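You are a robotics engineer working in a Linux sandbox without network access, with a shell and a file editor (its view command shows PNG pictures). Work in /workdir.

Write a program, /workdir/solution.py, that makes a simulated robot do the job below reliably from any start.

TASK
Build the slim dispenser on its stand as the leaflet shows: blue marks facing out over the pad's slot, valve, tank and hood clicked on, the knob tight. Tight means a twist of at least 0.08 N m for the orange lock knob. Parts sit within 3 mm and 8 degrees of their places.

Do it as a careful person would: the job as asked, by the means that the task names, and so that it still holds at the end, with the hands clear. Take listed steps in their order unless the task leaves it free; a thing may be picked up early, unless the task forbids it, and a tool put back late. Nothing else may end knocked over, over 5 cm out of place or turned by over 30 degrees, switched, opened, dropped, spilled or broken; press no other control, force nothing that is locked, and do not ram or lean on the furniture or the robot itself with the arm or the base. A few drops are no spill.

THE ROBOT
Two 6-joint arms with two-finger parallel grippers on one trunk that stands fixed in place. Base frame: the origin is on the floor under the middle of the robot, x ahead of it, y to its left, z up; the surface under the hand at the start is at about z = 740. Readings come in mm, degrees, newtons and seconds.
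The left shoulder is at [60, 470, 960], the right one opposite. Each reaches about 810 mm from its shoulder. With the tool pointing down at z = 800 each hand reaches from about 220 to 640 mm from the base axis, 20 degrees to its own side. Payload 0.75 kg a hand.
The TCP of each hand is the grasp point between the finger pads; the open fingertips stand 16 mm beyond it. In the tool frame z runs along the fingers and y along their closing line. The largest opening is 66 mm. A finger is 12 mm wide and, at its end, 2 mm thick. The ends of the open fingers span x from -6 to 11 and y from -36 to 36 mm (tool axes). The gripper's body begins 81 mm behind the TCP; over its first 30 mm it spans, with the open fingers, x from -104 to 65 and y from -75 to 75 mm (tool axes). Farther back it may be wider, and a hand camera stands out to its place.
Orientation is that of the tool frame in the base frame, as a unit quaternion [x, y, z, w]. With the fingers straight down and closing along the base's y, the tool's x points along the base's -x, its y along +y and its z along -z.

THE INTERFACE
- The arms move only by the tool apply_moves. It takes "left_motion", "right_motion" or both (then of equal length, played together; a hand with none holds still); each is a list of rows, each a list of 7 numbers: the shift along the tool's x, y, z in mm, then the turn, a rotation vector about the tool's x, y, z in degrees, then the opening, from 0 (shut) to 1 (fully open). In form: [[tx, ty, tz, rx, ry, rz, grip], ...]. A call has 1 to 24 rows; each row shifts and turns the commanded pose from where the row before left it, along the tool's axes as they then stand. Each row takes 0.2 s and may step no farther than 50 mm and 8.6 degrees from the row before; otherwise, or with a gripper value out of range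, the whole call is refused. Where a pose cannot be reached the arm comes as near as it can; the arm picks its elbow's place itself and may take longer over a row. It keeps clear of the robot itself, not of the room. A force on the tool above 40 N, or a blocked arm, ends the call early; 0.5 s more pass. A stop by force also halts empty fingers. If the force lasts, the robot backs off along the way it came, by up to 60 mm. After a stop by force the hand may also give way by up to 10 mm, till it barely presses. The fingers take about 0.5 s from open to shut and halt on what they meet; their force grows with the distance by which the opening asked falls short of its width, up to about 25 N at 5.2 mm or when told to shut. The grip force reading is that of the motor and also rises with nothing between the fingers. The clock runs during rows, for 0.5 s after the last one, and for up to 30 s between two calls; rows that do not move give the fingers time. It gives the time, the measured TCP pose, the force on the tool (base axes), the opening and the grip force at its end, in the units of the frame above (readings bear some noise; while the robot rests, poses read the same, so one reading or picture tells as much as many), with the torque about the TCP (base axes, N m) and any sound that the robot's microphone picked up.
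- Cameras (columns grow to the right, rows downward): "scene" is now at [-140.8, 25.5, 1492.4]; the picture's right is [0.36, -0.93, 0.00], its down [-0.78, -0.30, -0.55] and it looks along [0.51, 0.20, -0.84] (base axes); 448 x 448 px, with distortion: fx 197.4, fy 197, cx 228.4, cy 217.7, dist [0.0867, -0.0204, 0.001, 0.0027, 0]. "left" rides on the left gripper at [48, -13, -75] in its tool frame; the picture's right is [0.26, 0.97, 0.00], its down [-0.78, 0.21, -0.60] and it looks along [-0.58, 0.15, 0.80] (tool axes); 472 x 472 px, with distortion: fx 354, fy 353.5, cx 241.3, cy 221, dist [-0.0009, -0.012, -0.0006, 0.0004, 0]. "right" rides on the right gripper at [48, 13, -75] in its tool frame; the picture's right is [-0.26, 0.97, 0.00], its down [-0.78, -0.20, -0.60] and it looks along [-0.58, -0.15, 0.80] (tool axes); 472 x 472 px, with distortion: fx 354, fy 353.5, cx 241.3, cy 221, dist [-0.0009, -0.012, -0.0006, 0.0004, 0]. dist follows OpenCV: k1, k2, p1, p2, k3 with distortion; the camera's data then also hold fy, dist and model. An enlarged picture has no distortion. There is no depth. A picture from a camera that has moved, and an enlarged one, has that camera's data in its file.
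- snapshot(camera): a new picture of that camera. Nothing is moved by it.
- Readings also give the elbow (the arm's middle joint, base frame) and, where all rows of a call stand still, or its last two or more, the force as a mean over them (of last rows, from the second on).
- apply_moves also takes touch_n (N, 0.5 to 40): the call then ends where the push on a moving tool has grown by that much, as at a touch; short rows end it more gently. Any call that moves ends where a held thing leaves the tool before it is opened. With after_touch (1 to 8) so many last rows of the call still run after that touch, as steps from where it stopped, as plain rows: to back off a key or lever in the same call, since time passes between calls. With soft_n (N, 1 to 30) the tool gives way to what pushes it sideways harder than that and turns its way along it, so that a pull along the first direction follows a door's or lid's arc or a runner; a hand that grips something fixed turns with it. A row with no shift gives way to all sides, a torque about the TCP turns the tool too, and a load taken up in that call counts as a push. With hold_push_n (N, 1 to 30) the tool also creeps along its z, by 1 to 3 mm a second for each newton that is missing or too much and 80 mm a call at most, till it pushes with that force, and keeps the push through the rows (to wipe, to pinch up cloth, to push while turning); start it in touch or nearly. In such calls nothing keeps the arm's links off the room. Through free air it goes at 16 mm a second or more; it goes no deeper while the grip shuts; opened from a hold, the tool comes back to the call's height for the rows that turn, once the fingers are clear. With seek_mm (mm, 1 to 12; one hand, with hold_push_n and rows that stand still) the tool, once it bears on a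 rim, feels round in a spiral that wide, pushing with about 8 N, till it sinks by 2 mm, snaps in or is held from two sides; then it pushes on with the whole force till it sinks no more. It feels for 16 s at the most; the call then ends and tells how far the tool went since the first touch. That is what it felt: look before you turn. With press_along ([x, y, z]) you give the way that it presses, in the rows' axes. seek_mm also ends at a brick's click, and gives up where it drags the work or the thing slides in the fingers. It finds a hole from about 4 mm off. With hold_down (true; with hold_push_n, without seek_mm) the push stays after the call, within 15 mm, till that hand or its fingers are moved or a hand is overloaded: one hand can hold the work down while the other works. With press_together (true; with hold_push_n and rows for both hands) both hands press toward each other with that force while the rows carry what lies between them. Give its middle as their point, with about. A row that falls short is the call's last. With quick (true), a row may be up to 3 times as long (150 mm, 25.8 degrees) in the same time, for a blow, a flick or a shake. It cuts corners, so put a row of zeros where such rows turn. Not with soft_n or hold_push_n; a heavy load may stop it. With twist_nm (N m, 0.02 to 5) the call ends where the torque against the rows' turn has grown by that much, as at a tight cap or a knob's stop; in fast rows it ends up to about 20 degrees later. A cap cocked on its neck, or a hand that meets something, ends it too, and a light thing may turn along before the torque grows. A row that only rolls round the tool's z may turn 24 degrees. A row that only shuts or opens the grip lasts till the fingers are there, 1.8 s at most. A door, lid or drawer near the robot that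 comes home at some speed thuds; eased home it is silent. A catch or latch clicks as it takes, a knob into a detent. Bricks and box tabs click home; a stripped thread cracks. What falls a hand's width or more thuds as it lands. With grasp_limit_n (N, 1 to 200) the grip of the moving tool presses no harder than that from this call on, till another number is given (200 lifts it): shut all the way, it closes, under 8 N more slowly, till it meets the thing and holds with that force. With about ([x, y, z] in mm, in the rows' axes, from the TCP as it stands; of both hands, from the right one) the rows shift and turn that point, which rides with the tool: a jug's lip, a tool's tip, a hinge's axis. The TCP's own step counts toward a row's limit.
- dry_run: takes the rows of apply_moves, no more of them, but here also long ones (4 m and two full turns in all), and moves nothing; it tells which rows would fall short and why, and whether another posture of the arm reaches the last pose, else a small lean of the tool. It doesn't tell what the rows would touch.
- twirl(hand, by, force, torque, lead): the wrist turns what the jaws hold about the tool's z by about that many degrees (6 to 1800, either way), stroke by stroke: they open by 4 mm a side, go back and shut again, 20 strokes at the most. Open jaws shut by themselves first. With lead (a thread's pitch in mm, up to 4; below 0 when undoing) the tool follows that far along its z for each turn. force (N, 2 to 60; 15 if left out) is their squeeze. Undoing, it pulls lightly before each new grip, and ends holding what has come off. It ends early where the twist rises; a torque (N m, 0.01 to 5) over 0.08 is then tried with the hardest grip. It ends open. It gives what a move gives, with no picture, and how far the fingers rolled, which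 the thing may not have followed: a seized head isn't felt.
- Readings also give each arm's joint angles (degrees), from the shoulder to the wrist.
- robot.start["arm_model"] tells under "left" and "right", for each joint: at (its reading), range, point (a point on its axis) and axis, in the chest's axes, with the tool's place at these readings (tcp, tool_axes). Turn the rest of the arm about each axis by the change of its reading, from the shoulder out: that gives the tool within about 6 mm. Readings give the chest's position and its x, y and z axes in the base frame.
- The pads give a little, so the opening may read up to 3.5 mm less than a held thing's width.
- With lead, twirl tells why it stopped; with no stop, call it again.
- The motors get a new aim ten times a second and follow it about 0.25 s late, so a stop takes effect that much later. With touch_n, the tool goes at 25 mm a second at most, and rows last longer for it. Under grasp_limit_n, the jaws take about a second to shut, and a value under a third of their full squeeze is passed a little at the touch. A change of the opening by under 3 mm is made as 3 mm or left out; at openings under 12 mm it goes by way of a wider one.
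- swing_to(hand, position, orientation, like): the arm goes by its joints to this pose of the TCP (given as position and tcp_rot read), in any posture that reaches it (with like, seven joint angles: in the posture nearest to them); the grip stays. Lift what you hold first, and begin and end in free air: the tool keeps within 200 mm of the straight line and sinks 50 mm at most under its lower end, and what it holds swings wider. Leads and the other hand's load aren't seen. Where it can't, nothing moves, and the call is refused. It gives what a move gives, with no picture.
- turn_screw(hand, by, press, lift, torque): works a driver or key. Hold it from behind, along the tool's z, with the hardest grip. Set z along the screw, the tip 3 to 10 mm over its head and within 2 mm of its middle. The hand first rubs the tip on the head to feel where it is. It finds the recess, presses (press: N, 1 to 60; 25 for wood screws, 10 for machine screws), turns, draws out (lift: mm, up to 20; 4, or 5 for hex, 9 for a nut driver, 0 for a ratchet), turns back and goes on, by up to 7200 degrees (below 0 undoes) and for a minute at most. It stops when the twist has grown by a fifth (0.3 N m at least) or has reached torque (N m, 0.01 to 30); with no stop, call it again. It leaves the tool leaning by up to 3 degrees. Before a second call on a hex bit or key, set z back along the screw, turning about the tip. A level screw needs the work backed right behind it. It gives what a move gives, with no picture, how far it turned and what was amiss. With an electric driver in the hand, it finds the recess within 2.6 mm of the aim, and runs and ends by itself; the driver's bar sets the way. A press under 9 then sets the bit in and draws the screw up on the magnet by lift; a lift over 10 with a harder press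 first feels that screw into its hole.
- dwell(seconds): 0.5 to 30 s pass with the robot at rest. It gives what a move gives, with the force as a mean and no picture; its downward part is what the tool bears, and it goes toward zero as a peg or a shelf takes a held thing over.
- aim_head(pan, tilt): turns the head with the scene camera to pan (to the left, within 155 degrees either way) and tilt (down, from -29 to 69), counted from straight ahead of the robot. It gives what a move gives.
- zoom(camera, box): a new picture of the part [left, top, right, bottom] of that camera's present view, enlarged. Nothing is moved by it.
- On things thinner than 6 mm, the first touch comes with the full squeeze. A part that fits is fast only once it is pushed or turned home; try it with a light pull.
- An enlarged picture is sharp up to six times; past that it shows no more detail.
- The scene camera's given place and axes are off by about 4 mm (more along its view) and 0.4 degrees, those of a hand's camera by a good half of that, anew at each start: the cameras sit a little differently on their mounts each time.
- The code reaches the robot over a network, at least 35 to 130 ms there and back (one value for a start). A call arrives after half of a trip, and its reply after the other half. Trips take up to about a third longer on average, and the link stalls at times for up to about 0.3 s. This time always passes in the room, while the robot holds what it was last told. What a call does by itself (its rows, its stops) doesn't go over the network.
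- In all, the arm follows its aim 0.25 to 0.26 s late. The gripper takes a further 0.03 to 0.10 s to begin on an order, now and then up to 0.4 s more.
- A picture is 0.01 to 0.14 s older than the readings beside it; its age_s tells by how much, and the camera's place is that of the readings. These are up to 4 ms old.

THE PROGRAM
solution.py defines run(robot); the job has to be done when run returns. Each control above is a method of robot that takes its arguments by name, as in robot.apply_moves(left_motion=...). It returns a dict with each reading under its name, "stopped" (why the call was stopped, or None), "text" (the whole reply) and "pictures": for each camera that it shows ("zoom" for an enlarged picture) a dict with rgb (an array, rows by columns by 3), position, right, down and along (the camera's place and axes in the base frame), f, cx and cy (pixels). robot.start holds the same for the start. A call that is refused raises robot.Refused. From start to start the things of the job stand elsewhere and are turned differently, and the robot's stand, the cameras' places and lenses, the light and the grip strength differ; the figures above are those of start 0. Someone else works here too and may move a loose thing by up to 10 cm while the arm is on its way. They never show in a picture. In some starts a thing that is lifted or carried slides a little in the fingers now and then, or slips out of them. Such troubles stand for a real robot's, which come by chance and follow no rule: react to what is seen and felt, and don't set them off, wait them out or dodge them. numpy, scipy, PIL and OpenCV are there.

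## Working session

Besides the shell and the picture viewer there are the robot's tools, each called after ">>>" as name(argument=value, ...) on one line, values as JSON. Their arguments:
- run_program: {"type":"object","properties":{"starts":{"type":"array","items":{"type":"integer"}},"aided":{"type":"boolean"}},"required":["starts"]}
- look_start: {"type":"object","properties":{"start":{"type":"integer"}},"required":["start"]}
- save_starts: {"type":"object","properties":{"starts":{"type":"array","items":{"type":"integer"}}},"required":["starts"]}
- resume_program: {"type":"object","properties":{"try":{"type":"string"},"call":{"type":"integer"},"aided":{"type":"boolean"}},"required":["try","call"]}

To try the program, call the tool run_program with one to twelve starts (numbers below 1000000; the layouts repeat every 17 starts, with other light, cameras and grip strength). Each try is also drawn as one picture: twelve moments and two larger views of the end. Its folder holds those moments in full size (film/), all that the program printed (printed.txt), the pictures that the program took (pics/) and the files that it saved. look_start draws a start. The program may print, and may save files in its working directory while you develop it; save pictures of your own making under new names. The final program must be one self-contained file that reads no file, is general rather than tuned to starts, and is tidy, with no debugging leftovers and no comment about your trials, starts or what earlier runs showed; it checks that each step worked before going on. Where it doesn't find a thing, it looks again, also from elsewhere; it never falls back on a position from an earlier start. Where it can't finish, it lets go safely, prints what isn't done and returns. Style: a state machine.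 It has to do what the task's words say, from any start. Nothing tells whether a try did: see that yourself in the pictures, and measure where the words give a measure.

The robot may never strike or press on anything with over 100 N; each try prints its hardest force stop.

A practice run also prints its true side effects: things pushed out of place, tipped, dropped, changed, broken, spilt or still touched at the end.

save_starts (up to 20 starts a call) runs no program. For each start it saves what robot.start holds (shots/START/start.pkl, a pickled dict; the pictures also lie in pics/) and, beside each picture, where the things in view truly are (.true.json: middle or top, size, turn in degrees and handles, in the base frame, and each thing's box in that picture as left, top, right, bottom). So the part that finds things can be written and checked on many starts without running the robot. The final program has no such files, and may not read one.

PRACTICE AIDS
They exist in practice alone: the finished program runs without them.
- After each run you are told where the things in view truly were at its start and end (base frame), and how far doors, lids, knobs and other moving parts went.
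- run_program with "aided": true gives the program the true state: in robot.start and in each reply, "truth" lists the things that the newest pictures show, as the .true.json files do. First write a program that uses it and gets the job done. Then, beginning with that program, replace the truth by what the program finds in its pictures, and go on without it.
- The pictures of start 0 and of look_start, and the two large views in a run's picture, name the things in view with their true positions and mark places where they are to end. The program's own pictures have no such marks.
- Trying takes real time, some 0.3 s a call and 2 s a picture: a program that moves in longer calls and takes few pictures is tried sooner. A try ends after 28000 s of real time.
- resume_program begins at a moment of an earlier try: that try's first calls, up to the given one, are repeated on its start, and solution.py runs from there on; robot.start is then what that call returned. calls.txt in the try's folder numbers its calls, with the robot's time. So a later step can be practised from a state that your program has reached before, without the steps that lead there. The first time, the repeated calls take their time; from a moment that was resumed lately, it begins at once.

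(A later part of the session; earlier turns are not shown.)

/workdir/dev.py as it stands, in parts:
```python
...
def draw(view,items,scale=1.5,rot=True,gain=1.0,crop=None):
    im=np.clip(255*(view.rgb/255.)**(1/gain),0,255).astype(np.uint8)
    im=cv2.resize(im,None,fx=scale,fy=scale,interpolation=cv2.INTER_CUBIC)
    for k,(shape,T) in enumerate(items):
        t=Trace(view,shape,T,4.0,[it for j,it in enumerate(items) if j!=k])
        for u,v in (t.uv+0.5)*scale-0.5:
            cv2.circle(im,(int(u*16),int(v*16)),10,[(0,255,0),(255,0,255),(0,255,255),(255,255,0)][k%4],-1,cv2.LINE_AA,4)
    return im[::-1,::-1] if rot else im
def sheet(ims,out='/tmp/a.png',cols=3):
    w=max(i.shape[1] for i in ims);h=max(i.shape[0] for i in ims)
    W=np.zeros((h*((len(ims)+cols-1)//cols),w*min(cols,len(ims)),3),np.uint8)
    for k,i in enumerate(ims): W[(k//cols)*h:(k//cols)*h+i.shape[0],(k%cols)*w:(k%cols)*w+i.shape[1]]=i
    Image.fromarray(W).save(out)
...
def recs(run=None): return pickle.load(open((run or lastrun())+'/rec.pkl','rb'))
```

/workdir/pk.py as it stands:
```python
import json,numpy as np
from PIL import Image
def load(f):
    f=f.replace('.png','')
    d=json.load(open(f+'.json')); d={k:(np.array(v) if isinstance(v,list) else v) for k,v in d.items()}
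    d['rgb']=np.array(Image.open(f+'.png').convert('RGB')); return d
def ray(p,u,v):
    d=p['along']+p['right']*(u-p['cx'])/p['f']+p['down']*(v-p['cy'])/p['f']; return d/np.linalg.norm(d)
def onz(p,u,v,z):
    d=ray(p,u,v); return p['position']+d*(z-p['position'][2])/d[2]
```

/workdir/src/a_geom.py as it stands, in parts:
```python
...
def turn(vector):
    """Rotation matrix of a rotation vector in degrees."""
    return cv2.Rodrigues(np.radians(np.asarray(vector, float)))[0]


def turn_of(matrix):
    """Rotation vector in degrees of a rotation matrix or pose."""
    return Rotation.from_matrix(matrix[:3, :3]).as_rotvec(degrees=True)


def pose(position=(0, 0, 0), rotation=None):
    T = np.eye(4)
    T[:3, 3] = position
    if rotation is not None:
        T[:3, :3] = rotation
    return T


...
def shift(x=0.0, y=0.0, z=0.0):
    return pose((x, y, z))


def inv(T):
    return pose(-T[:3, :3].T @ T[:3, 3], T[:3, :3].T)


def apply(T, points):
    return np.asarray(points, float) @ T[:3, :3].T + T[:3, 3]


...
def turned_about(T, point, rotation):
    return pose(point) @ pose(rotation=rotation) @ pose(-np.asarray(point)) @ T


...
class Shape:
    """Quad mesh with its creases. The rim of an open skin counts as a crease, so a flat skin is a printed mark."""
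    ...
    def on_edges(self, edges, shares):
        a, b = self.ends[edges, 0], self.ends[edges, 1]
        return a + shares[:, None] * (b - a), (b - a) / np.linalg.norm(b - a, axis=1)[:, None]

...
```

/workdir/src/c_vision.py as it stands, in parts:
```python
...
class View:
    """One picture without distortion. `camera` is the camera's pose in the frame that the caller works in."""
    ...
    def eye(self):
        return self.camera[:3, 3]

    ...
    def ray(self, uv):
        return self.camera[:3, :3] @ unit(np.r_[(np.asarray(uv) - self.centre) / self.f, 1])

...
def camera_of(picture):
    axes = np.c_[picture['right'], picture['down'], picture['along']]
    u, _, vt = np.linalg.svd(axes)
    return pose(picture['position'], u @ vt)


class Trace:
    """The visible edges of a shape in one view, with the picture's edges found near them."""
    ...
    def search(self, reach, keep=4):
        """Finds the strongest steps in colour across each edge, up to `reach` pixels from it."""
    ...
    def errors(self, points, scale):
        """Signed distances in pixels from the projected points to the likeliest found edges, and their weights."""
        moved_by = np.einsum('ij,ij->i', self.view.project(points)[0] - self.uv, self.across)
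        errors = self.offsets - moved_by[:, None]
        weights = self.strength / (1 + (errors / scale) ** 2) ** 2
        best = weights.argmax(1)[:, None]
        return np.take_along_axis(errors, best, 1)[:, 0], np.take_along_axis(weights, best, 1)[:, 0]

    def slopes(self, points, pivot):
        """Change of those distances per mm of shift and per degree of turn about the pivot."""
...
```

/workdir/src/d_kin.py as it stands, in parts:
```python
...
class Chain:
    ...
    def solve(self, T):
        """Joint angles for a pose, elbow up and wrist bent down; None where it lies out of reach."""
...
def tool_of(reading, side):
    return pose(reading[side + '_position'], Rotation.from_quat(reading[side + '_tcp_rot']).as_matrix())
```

View /tmp/a.png

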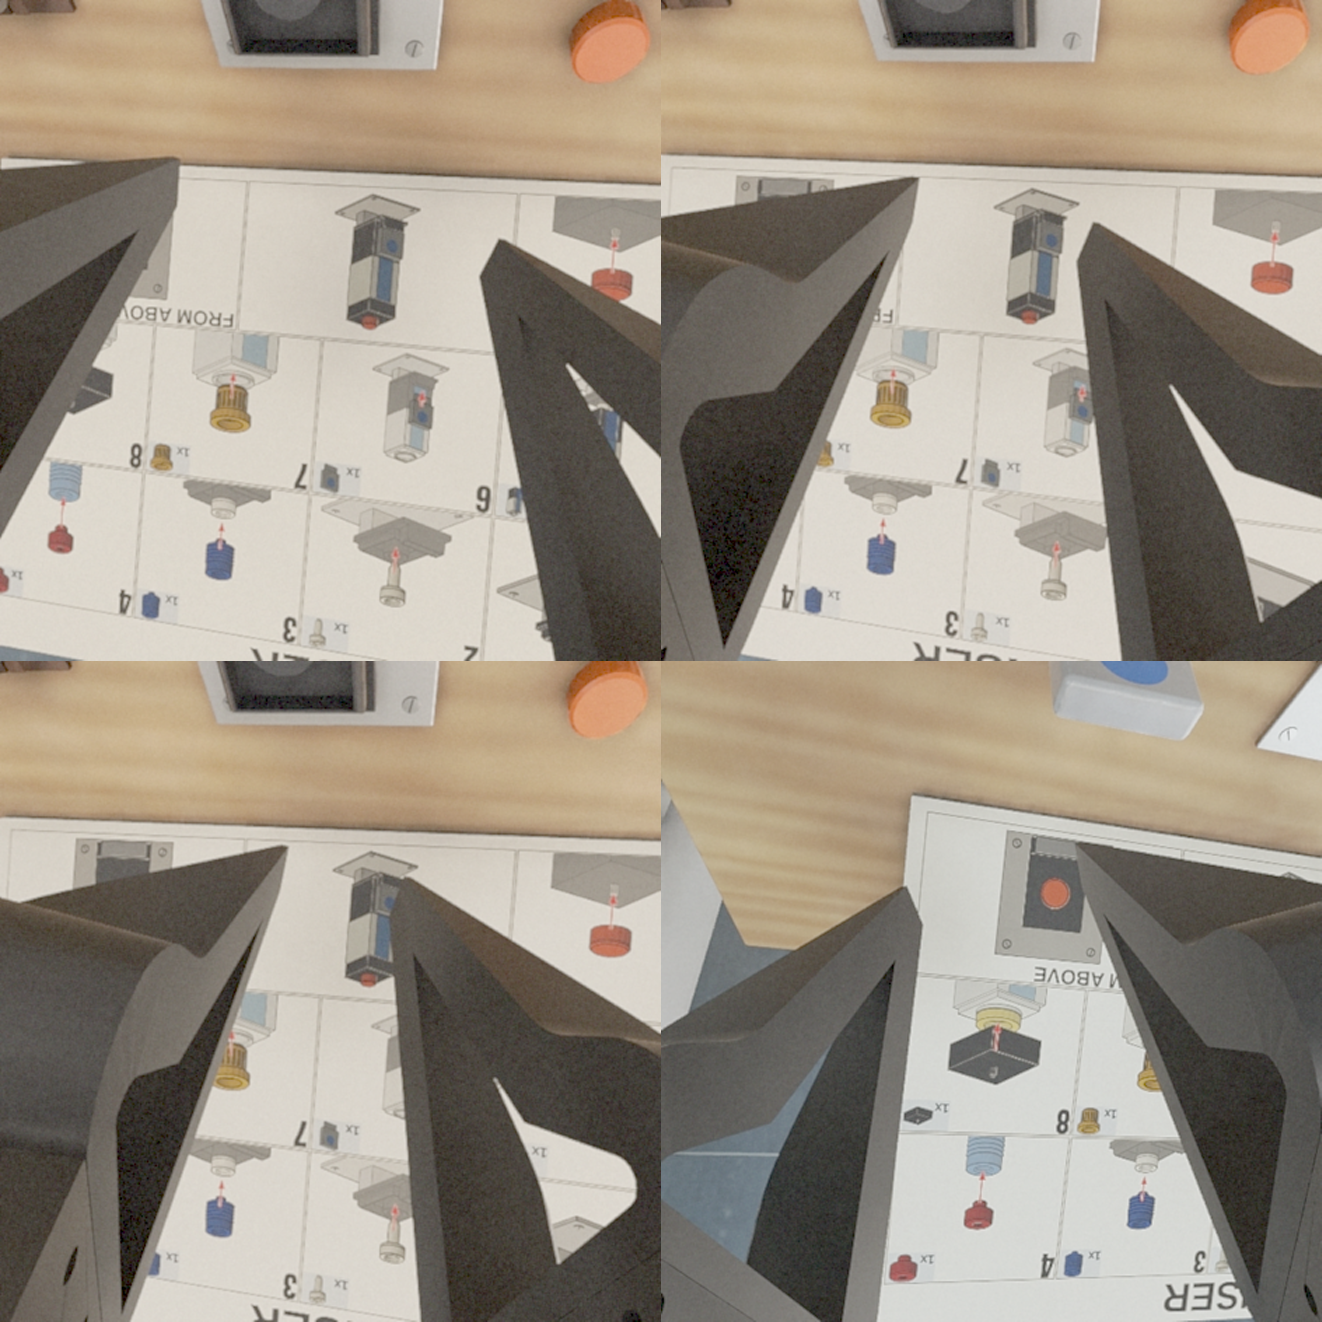

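```bash
cd /workdir; cat > m_finger.py <<'EOF'
from dev import *
def fingers(p,w):
    g=type('P',(),p); sk=[]
    def ring(z):
        t=(g.zt-z); xa=g.xa-g.sa*t; xb=g.xb+g.sb*t; yi=w/2+g.yi+g.si*t; yo=yi+g.th+g.so*t
        return [(xb,yo,z),(xa,yo,z),(xa,yi,z),(xb,yi,z)]
    tip=np.array(ring(g.zt)); body=np.array([ring(-45),ring(-15),tip,tip.mean(0)+0.001*(tip-tip.mean(0))])
    Y=lambda z: w/2+g.yi+g.si*(g.zt-z)-0.05
    tri=np.array([(g.hx+g.hb*30,Y(g.hz-30),g.hz-30),(g.hx,Y(g.hz),g.hz),(g.hx-g.ha*30,Y(g.hz-30),g.hz-30)])
    mark=np.array([tri,tri.mean(0)+0.001*(tri-tri.mean(0))])
    for s in (body,mark):
        sk+= [(s,'dark'),((s*(1,-1,1))[:,::-1],'dark')]
    sh=Shape(sk); sh.usable&=sh.ends[:,:,2].min(1)>-16
    sh.usable|=(np.abs(sh.ends[:,0,2]-sh.ends[:,1,2])>25)&(sh.ends[:,:,2].max(1)>-14)
    return sh
def mountview(pic,reading,h):
    return View(pic,inv(tool_of(reading,h))@camera_of(pic))
def undist(pic):
    K=np.array([[pic['f'],0,pic['cx']],[0,pic['fy'],pic['cy']],[0,0,1]]);K2=K.copy();K2[1,1]=K[0,0]
    return {**pic,'rgb':cv2.undistort(pic['rgb'],K,pic['dist'],None,K2)}
if __name__=='__main__':
    rec=recs('runs/007_start4')
    par=dict(zt=16,xa=-3,xb=7,sa=.36,sb=.36,yi=0,si=0.02,th=2,so=.3,hx=2,hz=0,ha=.36,hb=.36)
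    groups=[[(mountview(r['pic'],r['last'],h),r['last'][h+'_grip_width']) for r in rec if r['tag']=='finger' and r['h']==h] for h in('left','right')]
    for s in range(17):
        st=pickle.load(open(f'shots/{s}/start.pkl','rb'))
        for h in('left','right'): groups.append([(mountview(undist(st['pictures'][h]),st,h),st[h+'_grip_width'])])
    print([g[0][0].camera.round(3) for g in groups[:2]])
    Ts=[np.eye(4) for g in groups]; free=[k for k in par]; n=len(free); p0=dict(par)
    for reach in (25,20,14,10,8,6,4,3,2,2):
        tr=[[Trace(v,fingers(par,w),T,3.0) for v,w in g] for g,T in zip(groups,Ts)]
        for t in sum(tr,[]): t.search(reach)
        for it in range(3):
            N=n+6*len(groups);H=np.zeros((N,N));gr=np.zeros(N); cache={}
            for i,k in enumerate(free):
                sd=0.1 if k[0]=='s' or k in('ha','hb') else 3; H[i,i]+=1/sd**2; gr[i]+=(p0[k]-par[k])/sd**2
            sc=[]
            for j,(g,T) in enumerate(zip(groups,Ts)):
                sl=slice(n+6*j,n+6*j+6); W=np.diag([1/1.5**2]*3+[1/.15**2]*3); piv=g[0][0].eye
                H[sl,sl]+=W; gr[sl]-=W@np.r_[apply(T,piv)-piv,turn_of(T)]
                for (v,w),t in zip(g,tr[j]):
                    if w not in cache: cache[w]=[fingers(par,w)]+[fingers({**par,k:par[k]+.001},w) for k in free]
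                    sh=cache[w]; P0=sh[0].on_edges(t.edges,t.shares)[0]; Pw=apply(T,P0)
                    e,wt=t.errors(Pw,reach*.6); Jp=t.slopes(Pw,apply(T,piv)); J=np.zeros((len(Pw),N)); J[:,sl]=Jp
                    for i in range(n): J[:,i]=np.einsum('ij,ij->i',Jp[:,:3],sh[i+1].on_edges(t.edges,t.shares)[0]-P0)/.001
                    H+=J.T@(J*wt[:,None])/reach**2; gr+=J.T@(e*wt)/reach**2; sc.append(t.errors(Pw,2)[1].mean())
            d=np.linalg.solve(H,gr)
            for i,k in enumerate(free): par[k]+=d[i]
            for j in range(len(groups)):
                s=d[n+6*j:n+6*j+6]; Ts[j]=pose(s[:3])@turned_about(Ts[j],apply(Ts[j],groups[j][0][0].eye),turn(s[3:]))
    print({k:round(float(v),3) for k,v in par.items()}); print(np.round(sc,2))
    D=np.array([np.r_[apply(T,g[0][0].eye)-g[0][0].eye,turn_of(T)] for T,g in zip(Ts,groups)]); print(D[:2],D[2::2].mean(0),D[3::2].mean(0),D.std(0))
    sheet([draw(v,[(fingers(par,w),Ts[j])],1.1,rot=False,gain=2) for j,(v,w) in [(0,groups[0][0]),(0,groups[0][2]),(1,groups[1][3])]])
EOF
python3 m_finger.py
```

```text
[array([[  0.26,  -0.78,  -0.58,  47.1 ],
       [  0.97,   0.2 ,   0.15, -12.5 ],
       [  0.  ,  -0.6 ,   0.8 , -74.92],
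       [  0.  ,   0.  ,   0.  ,   1.  ]]), array([[ -0.26,  -0.78,  -0.58,  47.82],
       [  0.97,  -0.21,  -0.15,  13.21],
       [ -0.  ,  -0.6 ,   0.8 , -74.69],
       [  0.  ,   0.  ,   0.  ,   1.  ]])]
{'zt': 16.731, 'xa': -1.463, 'xb': 8.881, 'sa': 0.348, 'sb': 0.285, 'yi': 0.06, 'si': 0.093, 'th': -0.089, 'so': 0.111, 'hx': -4.449, 'hz': 7.889, 'ha': 0.347, 'hb': 0.399}
[0.69 0.65 0.76 0.76 0.74 0.67 0.75 0.78 0.73 0.79 0.68 0.73 0.71 0.75 0.75 0.74 0.75 0.78 0.74 0.75 0.75 0.77 0.68 0.77 0.76 0.76 0.69 0.75 0.69 0.74 0.74 0.75 0.71
 0.76 0.7  0.72 0.75 0.75 0.76 0.77 0.75 0.77]
[[-0.68 -0.42  0.09 -0.03 -0.02  0.08]
 [-1.51 -0.07  2.55  0.04 -0.03 -0.07]] [-0.16 -0.44 -0.06 -0.01 -0.    0.05] [ 0.25 -0.17  0.03  0.01  0.01 -0.03] [1.72 1.55 1.83 0.05 0.03 0.05]
```

View /tmp/a.png

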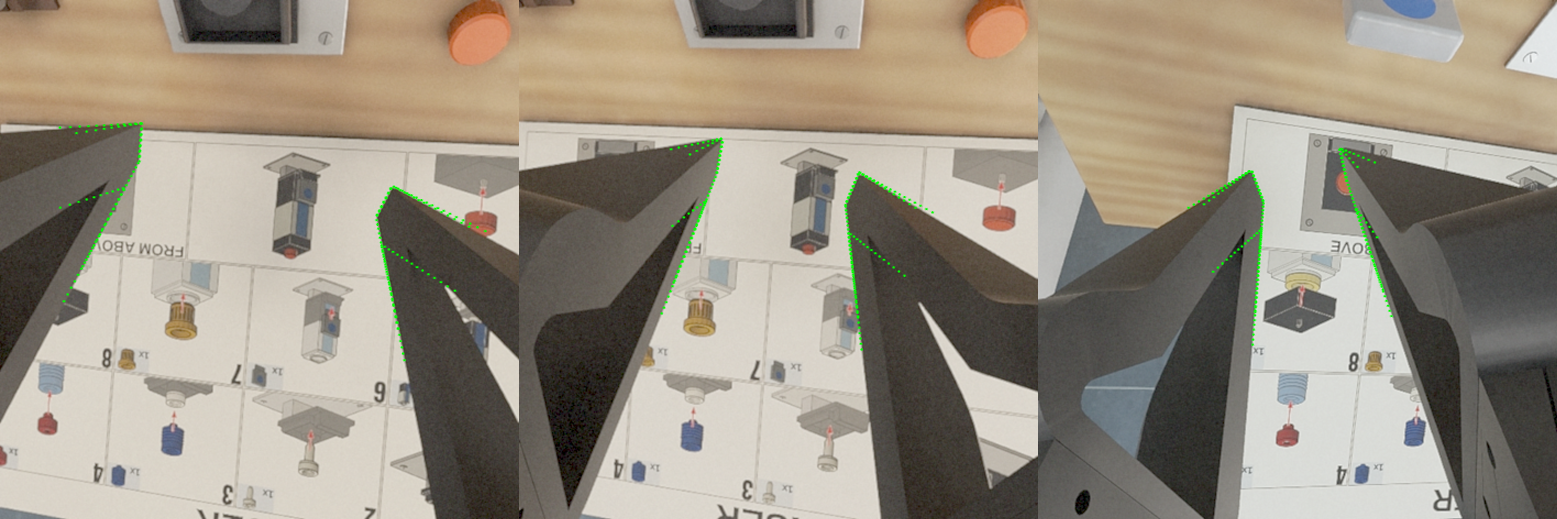

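```bash
cd /workdir; cat > t.py <<'EOF'
from m_finger import *
rec=recs('runs/007_start4')
par={'zt': 16.731, 'xa': -1.463, 'xb': 8.881, 'sa': 0.348, 'sb': 0.285, 'yi': 0.06, 'si': 0.093, 'th': 1, 'so': 0.111, 'hx': 3.7, 'hz': 0, 'ha': 0.347, 'hb': 0.3}
vs=[(mountview(r['pic'],r['last'],'left'),r['last']['left_grip_width']) for r in rec[:4]]
T=shift(-.68,-.42,.09)
def tri(obs):
    A=np.zeros((3,3));b=np.zeros(3);R=[]
    for k,sg,x,y in obs:
        v,w=vs[k]; d=v.ray(((x+.5)/1.4-.5,(y+.5)/1.4-.5))*(1,sg,1); o=(v.eye-T[:3,3])*(1,sg,1)-(0,w/2,0)
        M=np.eye(3)-np.outer(d,d);A+=M;b+=M@o;R.append((o,d))
    X=np.linalg.solve(A,b);return X,[round(float(np.linalg.norm(np.cross(X-o,d))),2) for o,d in R]
print('tip+',tri([(0,-1,178,158),(0,1,500,239),(2,-1,917-661,178),(2,1,1094-661,223),(3,-1,287,847-661),(3,1,405,877-661)]))
print('tip-',tri([(0,-1,177,205),(0,1,481,274),(2,-1,912-661,222),(2,1,1078-661,261),(3,1,391,918-661)]))
print('apex',tri([(0,-1,138,230),(0,1,519,315),(2,-1,889-661,249),(2,1,1107-661,300),(3,-1,253,938-661),(3,1,416,957-661)]))
print('knee',tri([(2,-1,800-661,281),(2,1,1262-661,383),(3,-1,203,958-661),(3,1,548,1034-661)]))
print('holeknee',tri([(2,-1,776-661,390),(2,1,1237-661,469),(3,-1,181,1064-661),(3,1,524,1150-661)]))
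print('holefar',tri([(2,-1,724-661,647),(3,-1,124,1316-661)]))
EOF
python3 t.py
```

```text
tip+ (array([ 8.36,  0.38, 16.43]), [0.22, 0.06, 0.16, 0.29, 0.18, 0.09])
tip- (array([-0.69, -0.05, 15.36]), [0.29, 0.46, 0.09, 0.13, 0.42])
apex (array([ 1.73,  2.2 , -2.29]), [0.89, 0.79, 0.79, 0.34, 2.79, 0.37])
knee (array([ 19.5 ,   5.54, -38.71]), [0.24, 0.39, 0.36, 0.15])
holeknee (array([ 10.75,   5.55, -44.46]), [0.53, 0.69, 0.74, 1.91])
holefar (array([-14.94,   6.7 , -55.88]), [0.0, 0.0])
```

```bash
cd /workdir; sed -i 's/par=dict(zt=16,xa=-3.*/par=dict(zt=16,xa=-1,xb=8.4,sa=.34,sb=.2,yi=0.1,si=0.093,th=1.0,so=.27,hx=1.7,hz=-2.5,ha=.31,hb=.21)/; s/for reach in (25,20,14,10,8,6,4,3,2,2)/for reach in (16,12,8,6,4,3,2,2)/' m_finger.py; python3 m_finger.py
```

```text
[array([[  0.26,  -0.78,  -0.58,  47.1 ],
       [  0.97,   0.2 ,   0.15, -12.5 ],
       [  0.  ,  -0.6 ,   0.8 , -74.92],
       [  0.  ,   0.  ,   0.  ,   1.  ]]), array([[ -0.26,  -0.78,  -0.58,  47.82],
       [  0.97,  -0.21,  -0.15,  13.21],
       [ -0.  ,  -0.6 ,   0.8 , -74.69],
       [  0.  ,   0.  ,   0.  ,   1.  ]])]
{'zt': 17.786, 'xa': -1.993, 'xb': 8.386, 'sa': 0.358, 'sb': 0.284, 'yi': 0.048, 'si': 0.099, 'th': 0.031, 'so': 0.104, 'hx': 1.896, 'hz': 0.017, 'ha': 0.358, 'hb': 0.195}
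[0.69 0.62 0.75 0.77 0.83 0.79 0.8  0.83 0.5  0.84 0.65 0.74 0.71 0.8  0.72 0.75 0.73 0.81 0.74 0.71 0.76 0.8  0.68 0.79 0.8  0.73 0.72 0.82 0.69 0.56 0.48 0.49 0.71
 0.44 0.7  0.56 0.77 0.8  0.77 0.79 0.51 0.78]
[[-0.32 -0.51 -0.92 -0.06  0.01  0.02]
 [-1.08  0.12  1.39  0.1  -0.02  0.03]] [-0.12 -0.01 -0.09 -0.03 -0.01  0.04] [ 0.19 -0.58  0.12 -0.    0.   -0.01] [1.5  1.31 2.06 0.06 0.03 0.05]
```

View /tmp/a.png

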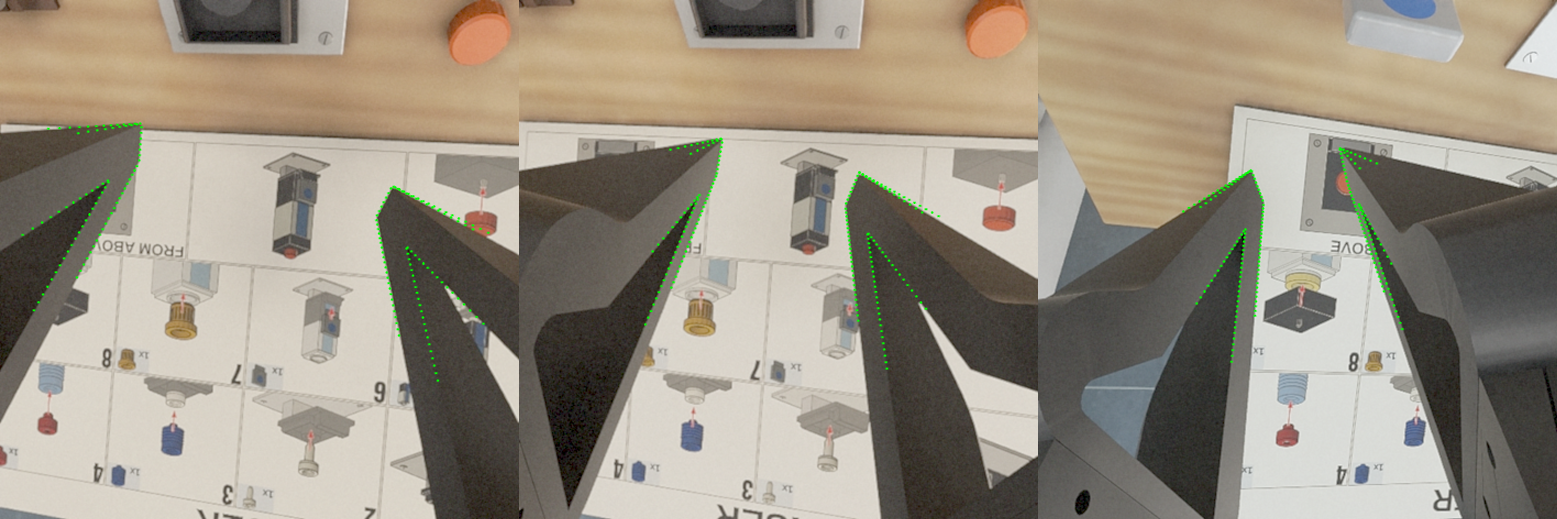

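```bash
cd /workdir; ls -la; wc -l src/*.py *.py; ls runs
```

```text
total 116
drwxr-xr-x  7 agent agent  4096 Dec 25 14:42 .
drwxr-xr-x 22 root  root   4096 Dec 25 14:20 ..
-rw-r--r--  1 agent agent  3278 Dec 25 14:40 dev.py
-rw-r--r--  1 agent agent   838 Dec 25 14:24 ex1.py
-rw-r--r--  1 agent agent   907 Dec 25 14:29 ex2.py
-rw-r--r--  1 agent agent  1843 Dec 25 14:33 ex3.py
-rw-r--r--  1 agent agent  2147 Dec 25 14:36 ex4.py
-rw-r--r--  1 agent agent  1454 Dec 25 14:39 ex5.py
-rw-r--r--  1 agent agent  1645 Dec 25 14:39 exlib.py
-rw-r--r--  1 agent agent  2640 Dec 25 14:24 lib0.py
-rw-r--r--  1 agent agent  3583 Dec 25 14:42 m_finger.py
-rw-r--r--  1 agent agent  3419 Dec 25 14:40 m_parts.py
-rw-r--r--  1 agent agent  1548 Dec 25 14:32 m_stand.py
-rw-r--r--  1 agent agent   556 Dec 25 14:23 mont.py
drwxr-xr-x  2 agent agent  4096 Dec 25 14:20 pics
-rw-r--r--  1 agent agent   464 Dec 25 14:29 pk.py
drwxr-xr-x  8 agent agent  4096 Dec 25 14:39 runs
drwxr-xr-x 19 agent agent  4096 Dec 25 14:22 shots
-rw-r--r--  1 agent agent 28383 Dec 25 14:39 solution.py
drwxr-xr-x  2 agent agent  4096 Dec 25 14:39 src
drwxr-xr-x  3 agent agent  4096 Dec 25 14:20 start0
-rw-r--r--  1 agent agent  1291 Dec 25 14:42 t.py
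  183 src/a_geom.py
  176 src/c_vision.py
   71 src/d_kin.py
  134 src/e_arm.py
   57 dev.py
   18 ex1.py
   19 ex2.py
   28 ex3.py
   35 ex4.py
   21 ex5.py
   27 exlib.py
   50 lib0.py
   53 m_finger.py
   47 m_parts.py
   22 m_stand.py
   12 mont.py
   10 pk.py
  612 solution.py
   17 t.py
 1592 total
002_start4
003_start4
004_start4
005_start4
006_start4
007_start4
```

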